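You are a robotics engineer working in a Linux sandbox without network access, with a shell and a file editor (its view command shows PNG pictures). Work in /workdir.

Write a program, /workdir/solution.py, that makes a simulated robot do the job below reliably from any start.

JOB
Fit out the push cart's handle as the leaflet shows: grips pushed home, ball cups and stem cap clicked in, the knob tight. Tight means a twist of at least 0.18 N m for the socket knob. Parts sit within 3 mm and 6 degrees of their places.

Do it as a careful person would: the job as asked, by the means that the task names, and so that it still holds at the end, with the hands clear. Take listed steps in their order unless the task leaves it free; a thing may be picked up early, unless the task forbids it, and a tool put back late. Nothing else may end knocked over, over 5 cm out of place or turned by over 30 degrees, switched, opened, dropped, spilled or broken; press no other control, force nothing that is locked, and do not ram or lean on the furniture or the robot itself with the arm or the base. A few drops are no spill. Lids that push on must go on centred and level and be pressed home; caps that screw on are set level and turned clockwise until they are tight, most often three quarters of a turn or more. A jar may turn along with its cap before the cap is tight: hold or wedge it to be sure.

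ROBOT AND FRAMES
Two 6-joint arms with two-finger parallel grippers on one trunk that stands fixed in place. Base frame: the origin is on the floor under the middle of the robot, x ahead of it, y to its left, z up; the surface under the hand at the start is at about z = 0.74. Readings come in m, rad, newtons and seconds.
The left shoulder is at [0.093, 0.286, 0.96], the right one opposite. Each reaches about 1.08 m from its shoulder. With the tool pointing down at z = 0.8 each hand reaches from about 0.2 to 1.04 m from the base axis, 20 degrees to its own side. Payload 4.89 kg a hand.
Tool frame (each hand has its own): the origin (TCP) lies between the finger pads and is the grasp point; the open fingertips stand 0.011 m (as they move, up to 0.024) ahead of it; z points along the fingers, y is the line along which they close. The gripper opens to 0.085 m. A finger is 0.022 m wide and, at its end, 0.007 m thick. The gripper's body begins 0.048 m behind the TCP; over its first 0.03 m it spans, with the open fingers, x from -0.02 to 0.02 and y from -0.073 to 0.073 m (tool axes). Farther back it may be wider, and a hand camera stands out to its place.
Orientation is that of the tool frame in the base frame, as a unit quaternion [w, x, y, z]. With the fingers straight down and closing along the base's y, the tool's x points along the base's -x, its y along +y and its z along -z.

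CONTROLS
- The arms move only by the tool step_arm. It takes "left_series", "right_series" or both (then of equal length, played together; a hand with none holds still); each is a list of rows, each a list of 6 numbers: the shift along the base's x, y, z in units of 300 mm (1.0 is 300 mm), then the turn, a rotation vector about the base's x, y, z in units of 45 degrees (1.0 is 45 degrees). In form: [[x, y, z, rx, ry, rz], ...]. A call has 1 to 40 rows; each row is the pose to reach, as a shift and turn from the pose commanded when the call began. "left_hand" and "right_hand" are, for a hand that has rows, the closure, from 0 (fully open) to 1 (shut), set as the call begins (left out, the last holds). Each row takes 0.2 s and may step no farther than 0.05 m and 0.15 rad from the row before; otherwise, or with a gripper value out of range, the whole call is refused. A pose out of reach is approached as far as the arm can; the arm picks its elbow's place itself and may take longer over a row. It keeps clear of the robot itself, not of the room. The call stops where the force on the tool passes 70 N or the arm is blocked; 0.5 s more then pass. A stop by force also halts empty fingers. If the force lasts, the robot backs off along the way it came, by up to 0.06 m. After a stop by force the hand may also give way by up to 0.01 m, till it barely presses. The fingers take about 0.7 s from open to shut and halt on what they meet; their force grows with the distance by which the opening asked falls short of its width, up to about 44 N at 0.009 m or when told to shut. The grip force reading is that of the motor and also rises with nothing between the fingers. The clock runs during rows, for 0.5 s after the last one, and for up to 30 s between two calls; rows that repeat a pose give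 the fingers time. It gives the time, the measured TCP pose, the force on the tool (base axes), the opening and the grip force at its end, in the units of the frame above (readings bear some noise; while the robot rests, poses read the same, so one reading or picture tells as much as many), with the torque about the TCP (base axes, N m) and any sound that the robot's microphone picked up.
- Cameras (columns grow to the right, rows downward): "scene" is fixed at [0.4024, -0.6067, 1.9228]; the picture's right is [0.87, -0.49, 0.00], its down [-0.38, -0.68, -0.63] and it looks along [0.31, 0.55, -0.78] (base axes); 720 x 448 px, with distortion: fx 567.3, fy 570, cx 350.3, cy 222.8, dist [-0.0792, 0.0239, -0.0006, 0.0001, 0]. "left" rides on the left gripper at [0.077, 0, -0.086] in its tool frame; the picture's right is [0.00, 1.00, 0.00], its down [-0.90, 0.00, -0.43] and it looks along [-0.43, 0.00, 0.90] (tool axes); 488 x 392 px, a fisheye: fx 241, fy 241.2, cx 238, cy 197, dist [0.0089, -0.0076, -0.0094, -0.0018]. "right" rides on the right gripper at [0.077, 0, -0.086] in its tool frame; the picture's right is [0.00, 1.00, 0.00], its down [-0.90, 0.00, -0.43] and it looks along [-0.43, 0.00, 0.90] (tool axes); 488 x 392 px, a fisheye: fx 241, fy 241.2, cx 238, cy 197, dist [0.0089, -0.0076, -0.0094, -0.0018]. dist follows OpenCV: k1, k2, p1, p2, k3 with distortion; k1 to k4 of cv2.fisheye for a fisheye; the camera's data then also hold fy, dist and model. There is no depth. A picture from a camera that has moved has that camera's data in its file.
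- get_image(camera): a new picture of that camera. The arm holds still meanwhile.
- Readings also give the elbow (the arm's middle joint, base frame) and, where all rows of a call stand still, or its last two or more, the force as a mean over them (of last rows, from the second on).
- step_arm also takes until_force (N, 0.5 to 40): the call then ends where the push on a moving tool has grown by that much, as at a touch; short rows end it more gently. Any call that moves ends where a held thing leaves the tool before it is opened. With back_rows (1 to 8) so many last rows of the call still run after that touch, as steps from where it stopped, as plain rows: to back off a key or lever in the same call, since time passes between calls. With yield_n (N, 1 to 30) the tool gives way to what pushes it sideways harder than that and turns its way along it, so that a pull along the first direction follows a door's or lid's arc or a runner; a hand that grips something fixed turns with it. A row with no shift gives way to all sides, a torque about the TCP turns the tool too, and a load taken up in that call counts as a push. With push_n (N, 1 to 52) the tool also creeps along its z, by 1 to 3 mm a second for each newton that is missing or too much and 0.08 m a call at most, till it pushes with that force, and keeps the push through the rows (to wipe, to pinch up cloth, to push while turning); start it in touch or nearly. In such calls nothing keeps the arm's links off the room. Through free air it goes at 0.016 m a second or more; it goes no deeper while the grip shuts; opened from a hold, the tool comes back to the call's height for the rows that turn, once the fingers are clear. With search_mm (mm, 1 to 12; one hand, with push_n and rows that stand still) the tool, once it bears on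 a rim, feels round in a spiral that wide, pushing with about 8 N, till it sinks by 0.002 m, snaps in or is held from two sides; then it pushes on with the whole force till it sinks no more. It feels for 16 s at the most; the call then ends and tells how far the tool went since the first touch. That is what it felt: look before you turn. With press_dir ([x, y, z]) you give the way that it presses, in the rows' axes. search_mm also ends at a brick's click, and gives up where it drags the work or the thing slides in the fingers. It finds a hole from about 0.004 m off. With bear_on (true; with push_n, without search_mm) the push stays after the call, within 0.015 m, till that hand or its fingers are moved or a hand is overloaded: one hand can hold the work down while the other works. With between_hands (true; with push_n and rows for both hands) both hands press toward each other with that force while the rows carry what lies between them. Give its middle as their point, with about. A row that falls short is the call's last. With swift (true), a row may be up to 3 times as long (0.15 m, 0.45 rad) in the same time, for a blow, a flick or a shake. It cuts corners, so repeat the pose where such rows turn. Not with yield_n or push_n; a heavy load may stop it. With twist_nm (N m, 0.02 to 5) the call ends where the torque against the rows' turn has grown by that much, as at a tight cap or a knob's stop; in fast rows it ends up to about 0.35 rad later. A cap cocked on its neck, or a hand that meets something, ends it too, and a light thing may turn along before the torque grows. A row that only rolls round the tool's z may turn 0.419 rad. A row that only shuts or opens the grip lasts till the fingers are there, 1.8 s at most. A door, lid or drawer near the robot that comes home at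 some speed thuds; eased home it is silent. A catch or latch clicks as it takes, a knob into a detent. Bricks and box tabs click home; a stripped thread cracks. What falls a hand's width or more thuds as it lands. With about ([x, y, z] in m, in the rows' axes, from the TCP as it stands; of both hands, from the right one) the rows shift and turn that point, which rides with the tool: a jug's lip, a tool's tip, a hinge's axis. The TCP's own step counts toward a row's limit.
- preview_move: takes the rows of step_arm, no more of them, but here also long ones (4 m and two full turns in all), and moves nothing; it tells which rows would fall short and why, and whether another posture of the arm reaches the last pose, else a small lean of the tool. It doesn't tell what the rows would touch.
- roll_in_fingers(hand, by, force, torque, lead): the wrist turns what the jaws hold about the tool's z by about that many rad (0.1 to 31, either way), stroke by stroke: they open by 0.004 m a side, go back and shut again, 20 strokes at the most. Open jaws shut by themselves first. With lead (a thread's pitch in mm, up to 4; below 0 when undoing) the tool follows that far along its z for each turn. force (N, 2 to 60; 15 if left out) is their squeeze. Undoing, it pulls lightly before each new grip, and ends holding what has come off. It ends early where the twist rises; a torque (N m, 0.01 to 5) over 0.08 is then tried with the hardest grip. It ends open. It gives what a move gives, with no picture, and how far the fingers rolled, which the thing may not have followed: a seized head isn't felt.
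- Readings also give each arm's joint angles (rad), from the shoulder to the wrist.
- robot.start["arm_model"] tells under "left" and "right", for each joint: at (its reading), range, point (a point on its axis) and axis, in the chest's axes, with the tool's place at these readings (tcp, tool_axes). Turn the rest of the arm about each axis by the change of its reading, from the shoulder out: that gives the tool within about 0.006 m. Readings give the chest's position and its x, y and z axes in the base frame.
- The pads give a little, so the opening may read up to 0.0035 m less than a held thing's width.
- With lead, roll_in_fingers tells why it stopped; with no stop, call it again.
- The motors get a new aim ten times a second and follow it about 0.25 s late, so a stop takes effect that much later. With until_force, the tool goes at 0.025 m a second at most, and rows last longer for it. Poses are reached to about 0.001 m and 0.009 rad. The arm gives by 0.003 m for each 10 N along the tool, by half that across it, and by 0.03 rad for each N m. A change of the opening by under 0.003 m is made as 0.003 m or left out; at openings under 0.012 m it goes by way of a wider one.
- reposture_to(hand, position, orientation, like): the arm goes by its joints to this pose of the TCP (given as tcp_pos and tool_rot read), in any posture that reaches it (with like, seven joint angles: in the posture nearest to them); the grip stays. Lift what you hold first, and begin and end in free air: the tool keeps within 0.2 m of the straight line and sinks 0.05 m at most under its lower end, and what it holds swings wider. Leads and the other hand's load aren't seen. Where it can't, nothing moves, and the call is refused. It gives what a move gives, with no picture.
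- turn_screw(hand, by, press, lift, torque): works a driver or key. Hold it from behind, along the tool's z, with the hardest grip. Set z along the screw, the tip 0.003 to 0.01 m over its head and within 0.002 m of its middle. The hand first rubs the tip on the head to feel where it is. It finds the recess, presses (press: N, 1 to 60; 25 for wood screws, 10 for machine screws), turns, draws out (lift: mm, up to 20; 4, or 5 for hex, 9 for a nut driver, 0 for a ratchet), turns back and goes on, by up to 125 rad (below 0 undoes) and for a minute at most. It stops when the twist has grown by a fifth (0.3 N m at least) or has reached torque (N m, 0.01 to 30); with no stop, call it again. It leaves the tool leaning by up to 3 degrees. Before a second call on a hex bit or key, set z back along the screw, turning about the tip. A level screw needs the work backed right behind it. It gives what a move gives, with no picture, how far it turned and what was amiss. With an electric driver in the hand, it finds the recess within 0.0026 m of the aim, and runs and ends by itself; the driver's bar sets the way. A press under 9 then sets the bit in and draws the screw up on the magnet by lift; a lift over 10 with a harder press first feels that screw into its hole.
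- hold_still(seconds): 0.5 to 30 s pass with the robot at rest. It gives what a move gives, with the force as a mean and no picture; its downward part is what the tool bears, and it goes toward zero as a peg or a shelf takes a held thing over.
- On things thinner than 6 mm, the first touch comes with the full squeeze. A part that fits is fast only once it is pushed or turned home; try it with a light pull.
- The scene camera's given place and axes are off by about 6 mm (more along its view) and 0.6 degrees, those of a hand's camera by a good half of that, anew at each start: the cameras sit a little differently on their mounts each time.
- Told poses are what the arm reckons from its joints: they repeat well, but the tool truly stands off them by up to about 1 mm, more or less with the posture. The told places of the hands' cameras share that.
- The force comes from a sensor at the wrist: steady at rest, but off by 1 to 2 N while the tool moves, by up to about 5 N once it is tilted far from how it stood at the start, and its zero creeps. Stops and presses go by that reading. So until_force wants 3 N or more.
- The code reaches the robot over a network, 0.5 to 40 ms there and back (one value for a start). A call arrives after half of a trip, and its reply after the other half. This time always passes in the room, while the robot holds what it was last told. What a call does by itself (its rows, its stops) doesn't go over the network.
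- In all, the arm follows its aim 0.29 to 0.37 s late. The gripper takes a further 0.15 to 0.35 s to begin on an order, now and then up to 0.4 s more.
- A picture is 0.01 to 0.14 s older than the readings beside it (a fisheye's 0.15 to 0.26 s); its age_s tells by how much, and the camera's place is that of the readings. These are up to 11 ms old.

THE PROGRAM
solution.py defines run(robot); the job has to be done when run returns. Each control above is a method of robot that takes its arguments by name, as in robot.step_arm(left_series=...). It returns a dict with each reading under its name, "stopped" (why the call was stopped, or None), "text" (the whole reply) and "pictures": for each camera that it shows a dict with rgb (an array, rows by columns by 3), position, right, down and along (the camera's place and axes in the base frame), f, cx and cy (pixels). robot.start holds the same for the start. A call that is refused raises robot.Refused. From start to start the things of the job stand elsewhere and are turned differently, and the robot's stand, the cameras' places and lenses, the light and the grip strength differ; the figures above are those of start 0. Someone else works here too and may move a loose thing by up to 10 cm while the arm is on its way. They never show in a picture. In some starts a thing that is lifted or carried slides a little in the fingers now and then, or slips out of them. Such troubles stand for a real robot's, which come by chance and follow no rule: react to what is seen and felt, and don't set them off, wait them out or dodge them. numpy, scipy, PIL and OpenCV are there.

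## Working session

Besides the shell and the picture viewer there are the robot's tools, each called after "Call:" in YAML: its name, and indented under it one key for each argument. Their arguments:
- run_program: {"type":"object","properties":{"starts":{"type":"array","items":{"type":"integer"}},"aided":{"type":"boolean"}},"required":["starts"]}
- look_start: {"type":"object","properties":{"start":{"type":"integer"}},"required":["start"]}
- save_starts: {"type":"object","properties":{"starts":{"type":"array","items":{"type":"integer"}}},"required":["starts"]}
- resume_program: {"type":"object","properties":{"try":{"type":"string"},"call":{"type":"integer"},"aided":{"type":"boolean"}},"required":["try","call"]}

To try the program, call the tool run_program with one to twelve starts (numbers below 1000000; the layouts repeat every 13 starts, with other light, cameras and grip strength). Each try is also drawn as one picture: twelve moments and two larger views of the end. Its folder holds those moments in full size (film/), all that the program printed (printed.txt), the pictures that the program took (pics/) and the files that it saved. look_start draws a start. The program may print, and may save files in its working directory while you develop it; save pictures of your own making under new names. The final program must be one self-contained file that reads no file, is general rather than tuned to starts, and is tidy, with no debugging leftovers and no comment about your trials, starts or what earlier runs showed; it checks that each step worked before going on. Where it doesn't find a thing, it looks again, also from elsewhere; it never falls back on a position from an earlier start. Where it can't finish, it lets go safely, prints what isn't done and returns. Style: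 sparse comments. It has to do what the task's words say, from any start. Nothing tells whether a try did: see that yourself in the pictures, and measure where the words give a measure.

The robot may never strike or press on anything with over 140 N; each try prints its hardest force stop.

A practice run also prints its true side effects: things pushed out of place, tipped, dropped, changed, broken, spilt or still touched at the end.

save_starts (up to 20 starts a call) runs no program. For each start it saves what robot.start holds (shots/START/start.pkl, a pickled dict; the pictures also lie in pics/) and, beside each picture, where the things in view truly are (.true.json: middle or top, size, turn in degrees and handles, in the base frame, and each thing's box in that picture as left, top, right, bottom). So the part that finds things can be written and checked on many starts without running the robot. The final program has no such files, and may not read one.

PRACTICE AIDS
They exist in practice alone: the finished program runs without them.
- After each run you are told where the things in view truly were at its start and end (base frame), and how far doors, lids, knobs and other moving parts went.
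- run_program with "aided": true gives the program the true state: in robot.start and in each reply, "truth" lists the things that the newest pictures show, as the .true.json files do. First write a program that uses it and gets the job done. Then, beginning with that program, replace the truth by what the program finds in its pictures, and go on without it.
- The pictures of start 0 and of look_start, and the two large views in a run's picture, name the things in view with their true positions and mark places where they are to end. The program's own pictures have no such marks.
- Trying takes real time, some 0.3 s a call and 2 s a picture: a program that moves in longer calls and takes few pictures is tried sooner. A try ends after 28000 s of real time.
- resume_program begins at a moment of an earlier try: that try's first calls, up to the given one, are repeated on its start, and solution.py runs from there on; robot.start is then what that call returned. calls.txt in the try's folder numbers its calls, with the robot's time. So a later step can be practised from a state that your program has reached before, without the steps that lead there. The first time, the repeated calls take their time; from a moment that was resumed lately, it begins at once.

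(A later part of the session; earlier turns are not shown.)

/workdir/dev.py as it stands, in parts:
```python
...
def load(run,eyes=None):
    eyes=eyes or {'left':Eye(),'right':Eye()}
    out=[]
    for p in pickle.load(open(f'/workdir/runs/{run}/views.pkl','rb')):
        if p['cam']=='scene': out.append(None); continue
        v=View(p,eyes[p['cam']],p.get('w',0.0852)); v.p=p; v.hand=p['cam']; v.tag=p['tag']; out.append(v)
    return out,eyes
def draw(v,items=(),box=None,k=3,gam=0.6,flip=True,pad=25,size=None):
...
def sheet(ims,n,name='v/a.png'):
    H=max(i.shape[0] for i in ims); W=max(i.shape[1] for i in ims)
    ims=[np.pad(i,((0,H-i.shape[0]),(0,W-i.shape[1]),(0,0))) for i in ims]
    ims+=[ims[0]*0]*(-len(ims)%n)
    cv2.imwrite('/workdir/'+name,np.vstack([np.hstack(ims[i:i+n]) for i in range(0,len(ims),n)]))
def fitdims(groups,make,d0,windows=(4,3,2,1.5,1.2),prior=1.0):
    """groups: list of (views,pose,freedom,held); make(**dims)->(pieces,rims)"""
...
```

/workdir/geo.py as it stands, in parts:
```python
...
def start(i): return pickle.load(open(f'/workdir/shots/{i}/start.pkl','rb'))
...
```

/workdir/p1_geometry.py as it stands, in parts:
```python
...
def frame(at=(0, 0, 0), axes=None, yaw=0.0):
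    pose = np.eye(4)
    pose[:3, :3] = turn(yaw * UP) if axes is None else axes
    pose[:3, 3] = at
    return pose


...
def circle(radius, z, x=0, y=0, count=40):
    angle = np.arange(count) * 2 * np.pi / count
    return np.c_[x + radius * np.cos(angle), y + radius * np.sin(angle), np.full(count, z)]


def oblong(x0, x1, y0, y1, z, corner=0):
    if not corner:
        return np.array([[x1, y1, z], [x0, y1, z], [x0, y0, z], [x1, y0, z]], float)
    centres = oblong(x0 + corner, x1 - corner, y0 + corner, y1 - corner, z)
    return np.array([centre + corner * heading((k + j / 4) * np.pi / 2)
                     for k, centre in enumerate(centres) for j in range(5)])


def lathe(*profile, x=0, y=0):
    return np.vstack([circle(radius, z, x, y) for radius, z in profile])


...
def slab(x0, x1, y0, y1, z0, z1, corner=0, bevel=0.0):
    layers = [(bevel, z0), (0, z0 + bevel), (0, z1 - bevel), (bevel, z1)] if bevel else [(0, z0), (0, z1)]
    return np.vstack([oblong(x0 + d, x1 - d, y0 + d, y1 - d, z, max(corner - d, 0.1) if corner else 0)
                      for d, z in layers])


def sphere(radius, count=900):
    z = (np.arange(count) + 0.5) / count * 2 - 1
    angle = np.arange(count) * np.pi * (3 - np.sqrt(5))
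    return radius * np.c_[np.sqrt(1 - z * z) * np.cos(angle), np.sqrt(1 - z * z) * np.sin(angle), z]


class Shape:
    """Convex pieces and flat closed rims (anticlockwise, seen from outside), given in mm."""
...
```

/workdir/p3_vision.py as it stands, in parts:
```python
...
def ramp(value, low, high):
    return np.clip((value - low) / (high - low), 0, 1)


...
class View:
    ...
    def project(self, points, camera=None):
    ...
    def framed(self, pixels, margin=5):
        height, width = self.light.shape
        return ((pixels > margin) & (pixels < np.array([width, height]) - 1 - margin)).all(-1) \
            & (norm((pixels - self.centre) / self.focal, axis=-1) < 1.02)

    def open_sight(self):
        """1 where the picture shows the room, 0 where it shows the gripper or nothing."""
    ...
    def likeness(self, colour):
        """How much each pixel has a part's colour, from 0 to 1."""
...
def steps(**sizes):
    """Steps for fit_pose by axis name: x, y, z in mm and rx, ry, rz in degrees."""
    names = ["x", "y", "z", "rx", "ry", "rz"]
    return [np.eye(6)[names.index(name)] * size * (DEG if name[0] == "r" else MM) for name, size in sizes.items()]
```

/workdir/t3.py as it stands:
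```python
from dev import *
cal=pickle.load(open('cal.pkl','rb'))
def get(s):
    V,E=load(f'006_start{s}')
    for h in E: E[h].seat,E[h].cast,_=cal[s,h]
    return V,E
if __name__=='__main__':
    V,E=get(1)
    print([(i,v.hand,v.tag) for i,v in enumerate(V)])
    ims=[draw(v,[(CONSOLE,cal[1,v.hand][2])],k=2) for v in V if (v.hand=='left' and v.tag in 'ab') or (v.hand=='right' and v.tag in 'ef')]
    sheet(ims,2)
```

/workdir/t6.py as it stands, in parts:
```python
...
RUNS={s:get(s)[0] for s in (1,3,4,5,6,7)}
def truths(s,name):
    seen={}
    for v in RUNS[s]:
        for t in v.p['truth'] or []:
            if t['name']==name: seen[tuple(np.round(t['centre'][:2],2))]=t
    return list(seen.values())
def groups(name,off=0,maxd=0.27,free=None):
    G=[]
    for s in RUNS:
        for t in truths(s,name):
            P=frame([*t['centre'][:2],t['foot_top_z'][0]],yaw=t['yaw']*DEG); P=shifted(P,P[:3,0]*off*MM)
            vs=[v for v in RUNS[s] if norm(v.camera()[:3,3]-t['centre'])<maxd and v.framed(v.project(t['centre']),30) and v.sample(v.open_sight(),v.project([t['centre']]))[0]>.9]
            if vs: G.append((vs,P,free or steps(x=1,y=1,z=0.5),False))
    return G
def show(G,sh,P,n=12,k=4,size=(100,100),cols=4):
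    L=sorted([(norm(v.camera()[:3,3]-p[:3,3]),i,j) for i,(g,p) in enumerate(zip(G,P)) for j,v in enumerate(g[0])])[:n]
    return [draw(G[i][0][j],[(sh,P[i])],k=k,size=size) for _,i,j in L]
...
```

View /workdir/v/a.png

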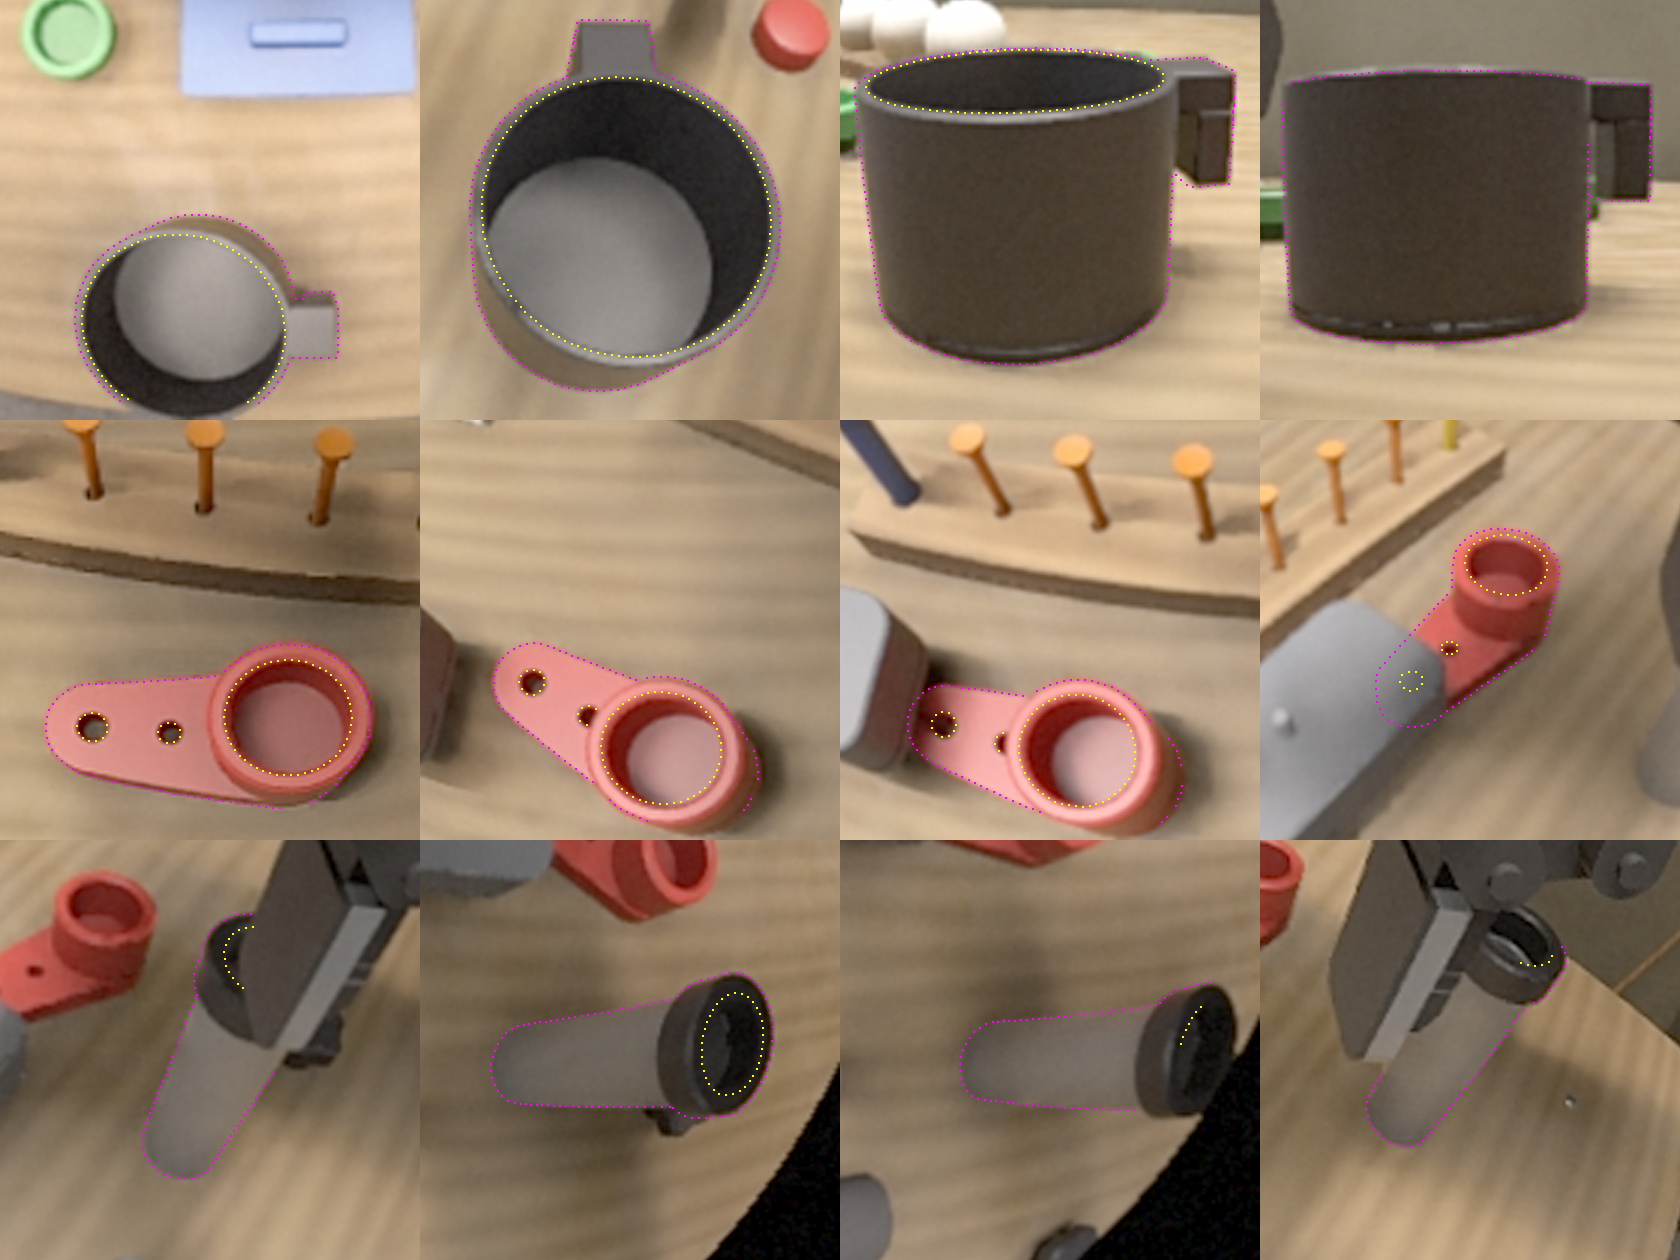

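```bash
cd /workdir && python3 - <<'EOF'
import pickle,numpy as np
np.set_printoptions(precision=4,suppress=True,linewidth=170)
for s in range(13):
    d=pickle.load(open(f'shots/{s}/start.pkl','rb'))
    if s==0:
        print([k for k in d]); 
        for h in ('left','right'):
            print(h); m=d['arm_model'][h]
            print(m.keys() if isinstance(m,dict) else type(m))
            for k,v in m.items():
                if isinstance(v,list) and isinstance(v[0],dict):
                    for j in v: print('   ',j)
                else: print(k,v)
    print(s,d['chest position'],d['chest axes'][0],d['left_tcp_pos'],d['right_tcp_pos'],d['left_tool_rot'],d['right_tool_rot'])
EOF
cat runs/004_start0/printed.txt | head -40; tail -n 8 runs/005_start2/calls.txt
```

```text
['stopped', 'text', 'time_s', 'left_tcp_pos', 'left_tool_rot', 'left_ft_force', 'left_wrist_torque', 'left_gripper_width', 'left_finger_force', 'left_joint angles', 'left_elbow', 'right_tcp_pos', 'right_tool_rot', 'right_ft_force', 'right_wrist_torque', 'right_gripper_width', 'right_finger_force', 'right_joint angles', 'right_elbow', 'chest position', 'chest axes', 'pictures', 'arm_model']
left
dict_keys(['at', 'range', 'point', 'axis', 'slides', 'tcp', 'tool_axes'])
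at [-0.23928, 0.27332, 0.0, 1.52437, 1.79769, 1.57062, -0.23911]
range [[-2.96706, 2.96706], [-1.65806, 1.95477], [0.0, 0.0], [0.03491, 2.86234], [-1.15192, 4.76475], [-2.96706, 2.96706], [-3.05433, 3.05433]]
point [[0.06, 0.42, 0.0], [0.0927, 0.2859, 0.0], [0.0927, 0.2859, 0.0], [0.1731, 0.4404, 0.4092], [0.5442, 0.5309, 0.3211], [0.5743, 0.4075, 0.3211], [0.6715, 0.4312, 0.2211]]
axis [[0.0, 0.0, -1.0], [-0.237, 0.9715, 0.0], [0.0, 0.0, 0.0], [-0.237, 0.9715, 0.0], [0.237, -0.9715, 0.0], [0.9715, 0.237, 0.0], [0.0, 0.0002, 1.0]]
slides [False, False, False, False, False, False, False]
tcp [0.6715, 0.4312, 0.079]
tool_axes [[-1.0, -0.0001, 0.0], [-0.0001, 1.0, -0.0002], [0.0, -0.0002, -1.0]]
right
dict_keys(['at', 'range', 'point', 'axis', 'slides', 'tcp', 'tool_axes'])
at [0.08186, 0.34889, 0.0, 1.46835, 1.81706, 1.57132, 0.08308]
range [[-2.96706, 2.96706], [-1.65806, 1.95477], [0.0, 0.0], [0.03491, 2.86234], [-1.15192, 4.76475], [-2.96706, 2.96706], [-3.05433, 3.05433]]
point [[0.06, -0.42, 0.0], [0.0487, -0.2825, 0.0], [0.0487, -0.2825, 0.0], [0.2042, -0.4011, 0.3994], [0.5831, -0.37, 0.3038], [0.5727, -0.2434, 0.3038], [0.6724, -0.2353, 0.2038]]
axis [[0.0, 0.0, 1.0], [-0.0818, 0.9966, 0.0], [0.0, 0.0, 0.0], [-0.0818, 0.9966, 0.0], [0.0818, -0.9966, 0.0], [-0.9966, -0.0818, 0.0001], [-0.0001, -0.0005, -1.0]]
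slides [False, False, False, False, False, False, False]
tcp [0.6724, -0.2354, 0.0617]
tool_axes [[-1.0, 0.0011, 0.0001], [0.0011, 1.0, -0.0005], [-0.0001, -0.0005, -1.0]]
0 [0.0001, -0.0, 0.9602] [1.0, -0.0004, 0.0] [0.6715, 0.431, 1.0391] [0.6724, -0.2357, 1.0216] [0.0, 0.0, 1.0, 0.0] [0.0, 0.001, 1.0, 0.0]
1 [-0.0002, -0.0001, 0.9599] [1.0, -0.0004, 0.0] [0.5055, 0.2439, 1.0719] [0.5346, -0.167, 1.0934] [0.001, 0.0, 1.0, 0.0] [0.0, 0.001, 1.0, 0.0]
2 [-0.0, 0.0001, 0.96] [1.0, -0.0004, 0.0] [0.4917, 0.2681, 1.0956] [0.6231, -0.2161, 1.0313] [0.0, 0.001, 1.0, 0.0] [0.0, 0.001, 1.0, 0.001]
3 [0.0001, 0.0001, 0.96] [1.0, -0.0004, 0.0] [0.6411, 0.296, 1.1022] [0.5298, -0.1837, 1.0235] [0.0, 0.0, 1.0, 0.0] [0.0, 0.001, 1.0, 0.0]
4 [0.0002, -0.0, 0.9599] [1.0, -0.0004, 0.0] [0.698, 0.3522, 1.0256] [0.6936, -0.2653, 1.0424] [0.0, 0.001, 1.0, 0.0] [0.001, 0.002, 1.0, 0.0]
5 [0.0002, -0.0, 0.9601] [1.0, -0.0004, 0.0] [0.5447, 0.2773, 1.0322] [0.677, -0.174, 1.0121] [0.0, 0.001, 1.0, 0.0] [0.0, 0.0, 1.0, 0.0]
6 [0.0, -0.0001, 0.96] [1.0, -0.0004, 0.0] [0.6016, 0.3819, 1.1124] [0.5933, -0.2271, 1.0158] [0.0, 0.0, 1.0, 0.0] [0.0, 0.0, 1.0, 0.0]
7 [-0.0001, -0.0001, 0.96] [1.0, -0.0004, 0.0] [0.3725, 0.6534, 1.0187] [0.5245, -0.197, 1.0314] [-0.001, 0.0, 1.0, -0.001] [0.0, 0.0, 1.0, 0.0]
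8 [0.0001, -0.0, 0.96] [1.0, -0.0004, 0.0] [0.6003, 0.3917, 1.0176] [0.5292, -0.1825, 1.0383] [0.0, 0.001, 1.0, 0.0] [0.0, -0.001, 1.0, 0.0]
9 [0.0001, 0.0, 0.96] [1.0, -0.0004, 0.0] [0.6243, 0.2993, 1.1163] [0.6206, -0.1316, 1.0695] [0.0, 0.0, 1.0, 0.0] [0.0, 0.0, 1.0, 0.0]
10 [0.0002, -0.0, 0.9602] [1.0, -0.0004, 0.0] [0.3719, 0.634, 1.0809] [0.6239, -0.2192, 1.1072] [0.0, 0.001, 1.0, 0.0] [0.0, 0.0, 1.0, 0.0]
11 [0.0001, 0.0001, 0.9599] [1.0, -0.0004, 0.0] [0.6158, 0.3389, 1.0731] [0.5247, -0.1996, 1.0141] [0.001, 0.001, 1.0, 0.0] [0.0, 0.0, 1.0, -0.001]
12 [-0.0, -0.0001, 0.96] [1.0, -0.0004, 0.0] [0.6694, 0.3867, 1.0664] [0.5512, -0.1004, 1.0413] [0.0, 0.001, 1.0, 0.0] [0.0, 0.0, 1.0, 0.0]
   | left_mean force: [-0.32, 0.42, 0.53]
   | right_mean force: [-0.62, -1.27, 2.49]
   | left_mean force: [0.5, -0.11, 0.25]
   | right_mean force: [-0.6, -1.35, 1.62]
2 closed t 6.3 [0.7202 0.5604 0.8003] F [ 0.  -0.5  0.5] M [0.08, -0.02, -0.01] w 0.0 31.9
   | stopped in row 2 (left hand): the force on the tool changed by as much as was asked; the commanded pose now lies on the row's line, as far along as the tool got
4 touch t 8.7 [0.7198 0.5592 0.7639] F [-0.1 -0.3  1.5] M [-0.01, 0.0, -0.02] w 0.0 32.1
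   | left_mean force: [0.05, 0.07, 0.88]
   | right_mean force: [-0.53, -1.37, 1.42]
5 rest t 9.8 [0.7198 0.5592 0.7639] F [0.  0.  0.7] M [0.0, 0.02, -0.01] w 0.0 32.7
   | left_mean force: [-0.1, 0.03, 0.75]
   | right_mean force: [-0.5, -1.29, 1.6]
6 up t 11.2 [0.7196 0.5593 0.8136] F [0.2 0.  0.8] M [0.0, 0.01, -0.02] w 0.0 32.2
7 small t 12.3 [0.7196 0.5593 0.8136] F [-0.1  0.1  0.7] M [0.0, -0.02, -0.02] w 0.0 32.1
8 small t 13.3 [0.7201 0.5602 0.8135] F [ 0.1 -0.5  0.8] M [0.07, 0.01, -0.03] w 0.0 31.7
9 small t 14.3 [0.7209 0.5597 0.8135] F [ 0.2 -0.4  0.4] M [0.03, 0.04, -0.01] w 0.0 31.7
10 small t 15.4 [0.7209 0.5597 0.8136] F [ 0.1 -0.3  0.4] M [0.02, 0.02, 0.0] w 0.0 32.3
   | left_mean force: [0.24, -0.45, 0.46]
   | right_mean force: [-0.52, -1.02, 1.55]
13 cap down t 19.9 [0.658  0.2385 0.7658] F [-0.2  0.   1.2] M [0.0, -0.05, 0.0] w 0.0452 0.0
   | left_mean force: [-0.16, -0.16, 1.08]
   | right_mean force: [-0.67, -0.79, 1.54]
14 cap shut t 22.1 [0.658  0.2385 0.7659] F [-0.3 -0.1  1.2] M [0.03, -0.06, -0.01] w 0.028 44.1
16 lift t 23.4 [0.6576 0.2384 0.8658] F [0.3 0.1 0.3] M [-0.01, 0.03, -0.01] w 0.028 43.1
   | left_mean force: [0.3, 0.25, 0.28]
   | right_mean force: [-0.45, -1.19, 1.72]
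   | left_mean force: [-2.36, -0.4, 1.72]
   | right_mean force: [-0.7, -1.14, 1.49]
   | left_mean force: [-0.14, 0.18, 0.29]
   | right_mean force: [-0.93, -1.16, 1.71]
   | left_mean force: [0.27, 0.27, 0.76]
   | right_mean force: [-0.73, -1.26, 1.53]
28 cup down t 41.5 [0.9086 0.5135 0.7715] F [0.4 0.4 0.7] M [-0.08, 0.04, -0.02] w 0.0596 0.1
   | left_mean force: [0.08, 0.48, 1.2]
   | right_mean force: [-0.6, -1.37, 1.56]
29 cup shut t 43.5 [0.9081 0.5137 0.772 ] F [0.1 0.5 1.3] M [-0.08, 0.0, 0.0] w 0.0388 44.0
31 lift t 44.8 [0.908  0.513  0.8721] F [ 0.4  0.  -0.2] M [0.01, 0.05, -0.03] w 0.0388 43.8
   | left_mean force: [-0.1, -0.19, 0.21]
   | right_mean force: [-0.67, -1.1, 1.54]
   | left_mean force: [-2.35, -0.21, 1.47]
67 98.1 s step_arm
68 100.0 s step_arm
69 100.0 s get_image
70 100.0 s get_image
71 101.5 s step_arm
72 107.7 s step_arm
73 109.6 s step_arm
74 110.9 s step_arm
```

```bash
cd /workdir && cat > t10.py <<'EOF'
from t6 import *
out=[]
F=steps(x=1,y=1,z=.3,rx=3,ry=3)
G=groups('golf tee',0,0.25,F)
sh,P=fitdims(G,lambda r,hr,z0,z1:([lathe((.8,0),(r,6),(r,z0+1)),lathe((r,z0),(hr,z1),(hr,54))],[]),dict(r=2.5,hr=5.5,z0=47,z1=52),windows=(4,3,2,1.5,1.2)); out+=show(G,sh,P,4,6,(70,70))
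for g,p in list(zip(G,P))[:6]: print((p-g[1])[:3,3]*1e3,p[:2,2]/DEG)
F=steps(x=1,y=1,z=.3,rx=1,ry=1)
G=groups('score pencil',0,0.25,F)
sh,P=fitdims(G,lambda r,z0,tr:([lathe((r,0),(r,z0),(tr,88))],[]),dict(r=3.5,z0=78,tr=.6)); out+=show(G,sh,P,2,3,(140,140))
G=groups('club brush',0,0.25,F)
sh,P=fitdims(G,lambda r,fr,z0,z1,br:([rod(r,0,z0+1),rod(fr,z0,z1),rod(br,z1-1,96)],[]),dict(r=6,fr=9,z0=66,z1=76,br=8)); out+=show(G,sh,P,2,3,(140,140))
G=groups('club brush',0,0.3,steps(x=1,y=1,rz=.5))
sh,P=fitdims(G,lambda a,b,w,h:([slab(a,b,-w,w,-5,h)],[oblong(a,b,-w,w,h)]),dict(a=-20,b=170,w=18,h=18),windows=(6,4,3,2,1.5)); out+=show(G,sh,P,2,1.5,(280,280))
G=[]
for s in RUNS:
    c=np.array([t['centre'] for t in truths(s,'golf ball')]); yaw=truths(s,'golf ball')[0]['yaw']
    P=frame([*c.mean(0)[:2],.74],yaw=yaw*DEG); G.append(([v for v in RUNS[s] if v.hand=='left' and v.framed(v.project(P[:3,3]),60)],P,[],False))
sh,P=fitdims(G,lambda a,w,h:([slab(-a,a,-w,w,0,h)],[oblong(-a,a,-w,w,h)]),dict(a=85,w=22,h=12),windows=(6,4,3,2,1.5)); out+=show(G,sh,P,2,2,(210,210))
sheet(out,4)
EOF
time python3 t10.py
```

```text
{'r': 2.02, 'hr': 5.34, 'z0': 42.83, 'z1': 54.06} med 0.15
[0.4405 0.7806 0.0075] [ 0.481  -1.3075]
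[ 2.7495 -0.2788  0.0507] [-1.83    0.0786]
[-1.7491  2.1899 -0.3676] [ 2.8582 -1.4602]
[-1.1864  2.1739 -0.0058] [ 1.0899 -2.6272]
[ 0.0852  1.953  -0.0006] [-0.1114 -2.0589]
[0.127  0.9605 0.0209] [ 2.4918 -2.0218]
{'r': 3.11, 'z0': 74.14, 'tr': 0.49} med 0.14
{'r': 5.72, 'fr': 8.67, 'z0': 68.15, 'z1': 77.06, 'br': 8.13} med 0.19
{'a': -20.16, 'b': 169.38, 'w': 19.98, 'h': 15.47} med 0.19
{'a': 81.79, 'w': 23.54, 'h': 11.83} med 0.47
real	0m5.564s
user	0m8.617s
sys	0m0.487s
```

View /workdir/v/a.png

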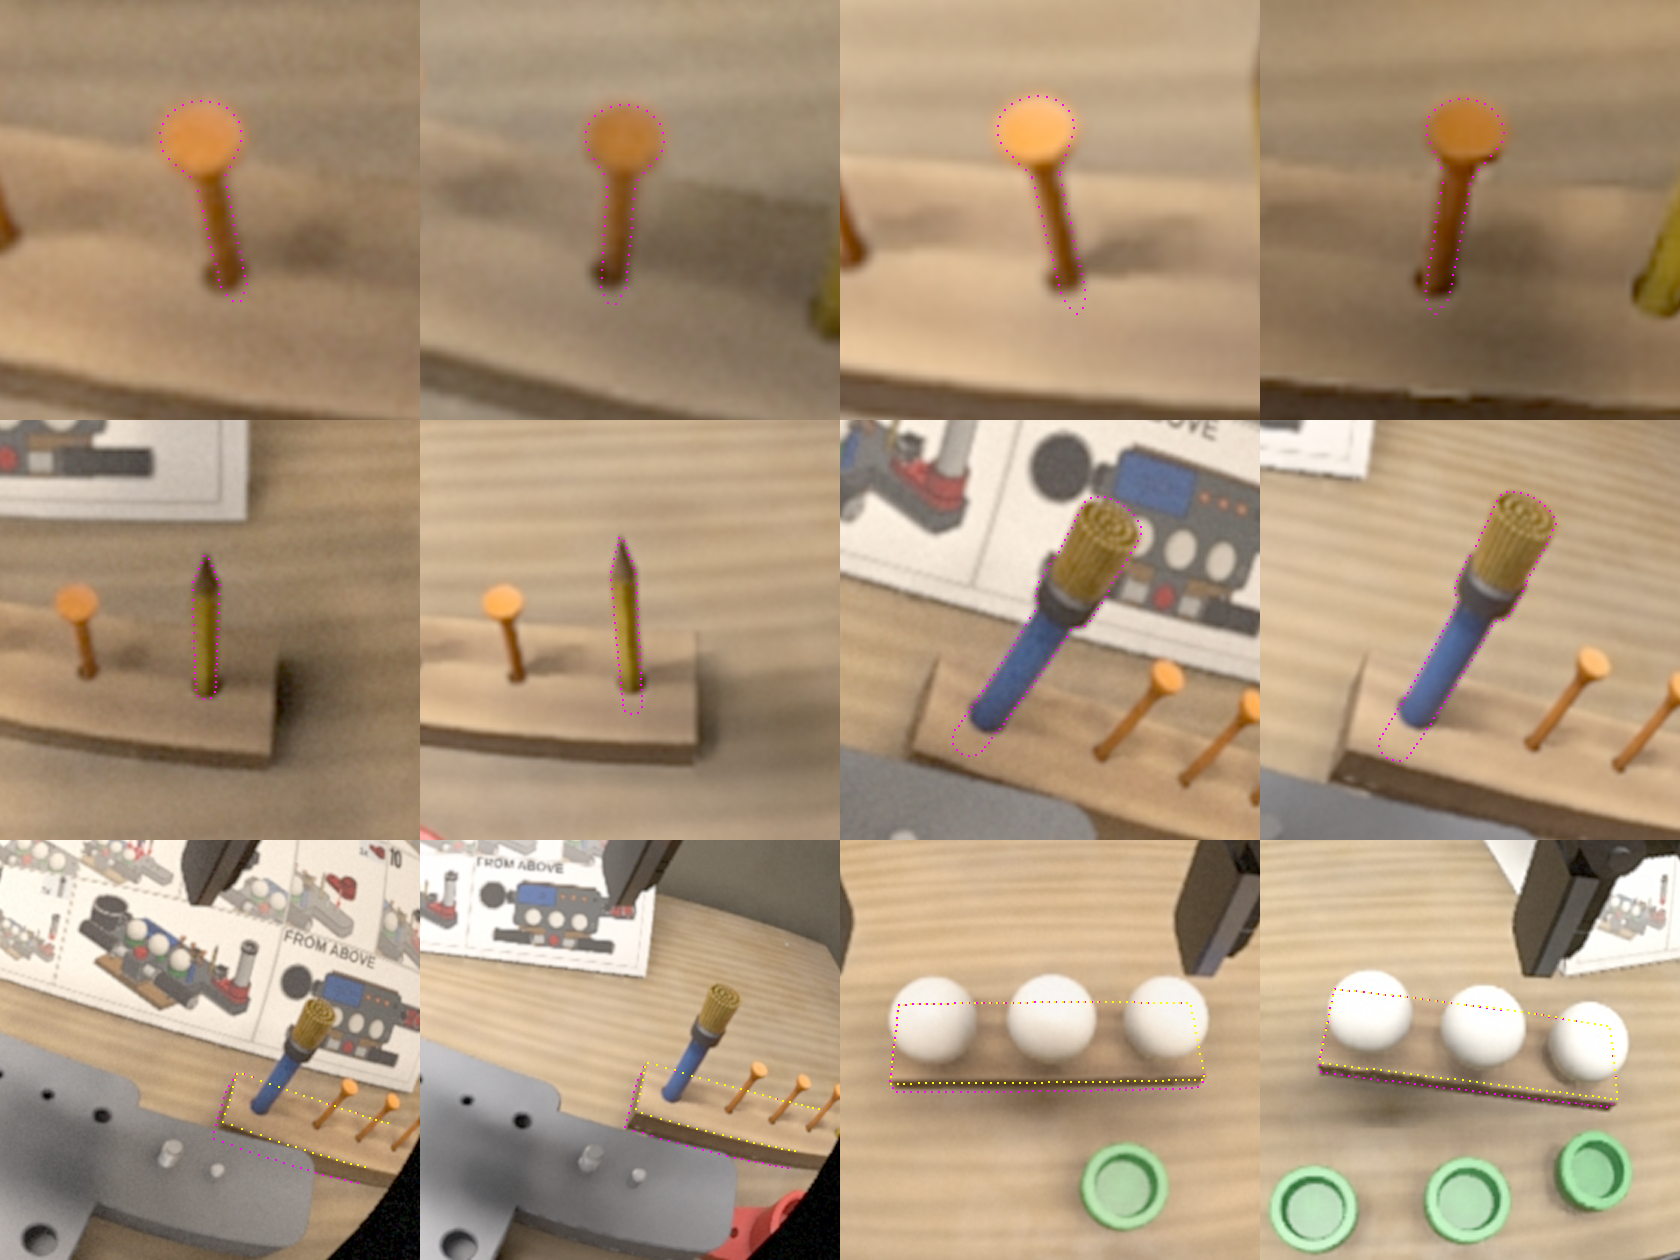

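```bash
cd /workdir && cat >> p2_models.py <<'EOF'

# ---------------------------------------------------------------- the parts

GRIP = Shape([rod(17, -50, 50, 2)[:, [2, 0, 1]]],
             [circle(11.5, 50)[:, [2, 0, 1]], circle(11.5, -50)[::-1, [2, 0, 1]]], "dark")
CAP = Shape([rod(14, 0, 13.8, 1.3)], [], "red")
CUP = Shape([rod(20.1, 10, 22.2, 0.9), rod(12, 0, 11, 0.8)], [circle(15, 22.2)], "green")
BALL = Shape([sphere(21.4)], [], "white")
LID = Shape([slab(-49, 49, -25, 25, 6, 10, 3), slab(-45, 45, -21, 21, 0, 7), slab(-21, 21, -5, 5, 9, 24, 1)],
            [oblong(-20.6, 20.6, -4, 4, 24)], "blue")
TEE = Shape([lathe((0.8, 0), (2.1, 6), (2.1, 45)), lathe((2.1, 44), (5.4, 53), (5.4, 54))], [], "orange")
PENCIL = Shape([rod(3.2, 0, 74), lathe((3.2, 73.5), (0.5, 88))], [], "yellow")
BRUSH = Shape([rod(5.8, 0, 69), rod(8.7, 68, 77), rod(8.1, 76, 96)], [], "blue")
HOLDER = Shape([rod(38, 0, 55.8, 0.6), slab(36, 53, -9.8, 9.8, 48, 55.8), slab(43, 53, -9.8, 9.8, 26, 50)],
               [circle(35.3, 55.8)], "dark")
SOCKET = Shape([np.vstack([rod(13.8, 0, 11, 0.5), rod(20.8, 0, 11, 0.5, 53.6)]), rod(20.8, 0, 36, 1, 53.6)],
               [circle(15.8, 36, 53.6), circle(4.35, 11), circle(3.2, 11, 22)], "red")
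KNOB = Shape([rod(16, 0, 18)], [], "dark")
TUBE = Shape([rod(15, 0, 100, 1), rod(18.1, 97.5, 110, 1)], [circle(12.8, 110)], "dark")
PEG_RACK = Shape([slab(-20, 170, -20, 20, 0, 20)])
BALL_RACK = Shape([slab(-82, 82, -23, 23, 0, 12)])
EOF
cat > t11.py <<'EOF'
from t6 import *
out=[]
for s,i in ((1,0),(3,1),(4,3),(5,7),(6,9),(7,3)):
    v=RUNS[s][i]; red,blue=np.moveaxis(v.tint-v.eye.cast,-1,0)
    wood=np.median(v.light[(abs(red-blue-.45)<.12)&(v.light>3.5)])
    im=draw(v,k=1)
    m=np.zeros(v.rgb.shape)
    for c,col in dict(red=(0,0,255),green=(0,255,0),blue=(255,0,0),orange=(0,140,255),yellow=(0,255,255),white=(255,255,255)).items(): m=np.maximum(m,v.likeness(c)[...,None]*col)
    g=np.dstack([v.likeness('grey'),v.likeness('grey')*ramp(v.light-wood,0,-.5),ramp(v.light-wood,-.3,-1.2)])*255
    out+=[im,(m*v.open_sight()[...,None]).astype(np.uint8)[::-1,::-1],(g*v.open_sight()[...,None]).astype(np.uint8)[::-1,::-1]]
sheet(out[:9],3); sheet(out[9:],3,'v/b.png')
EOF
python3 t11.py
```

```text
(no output)
```

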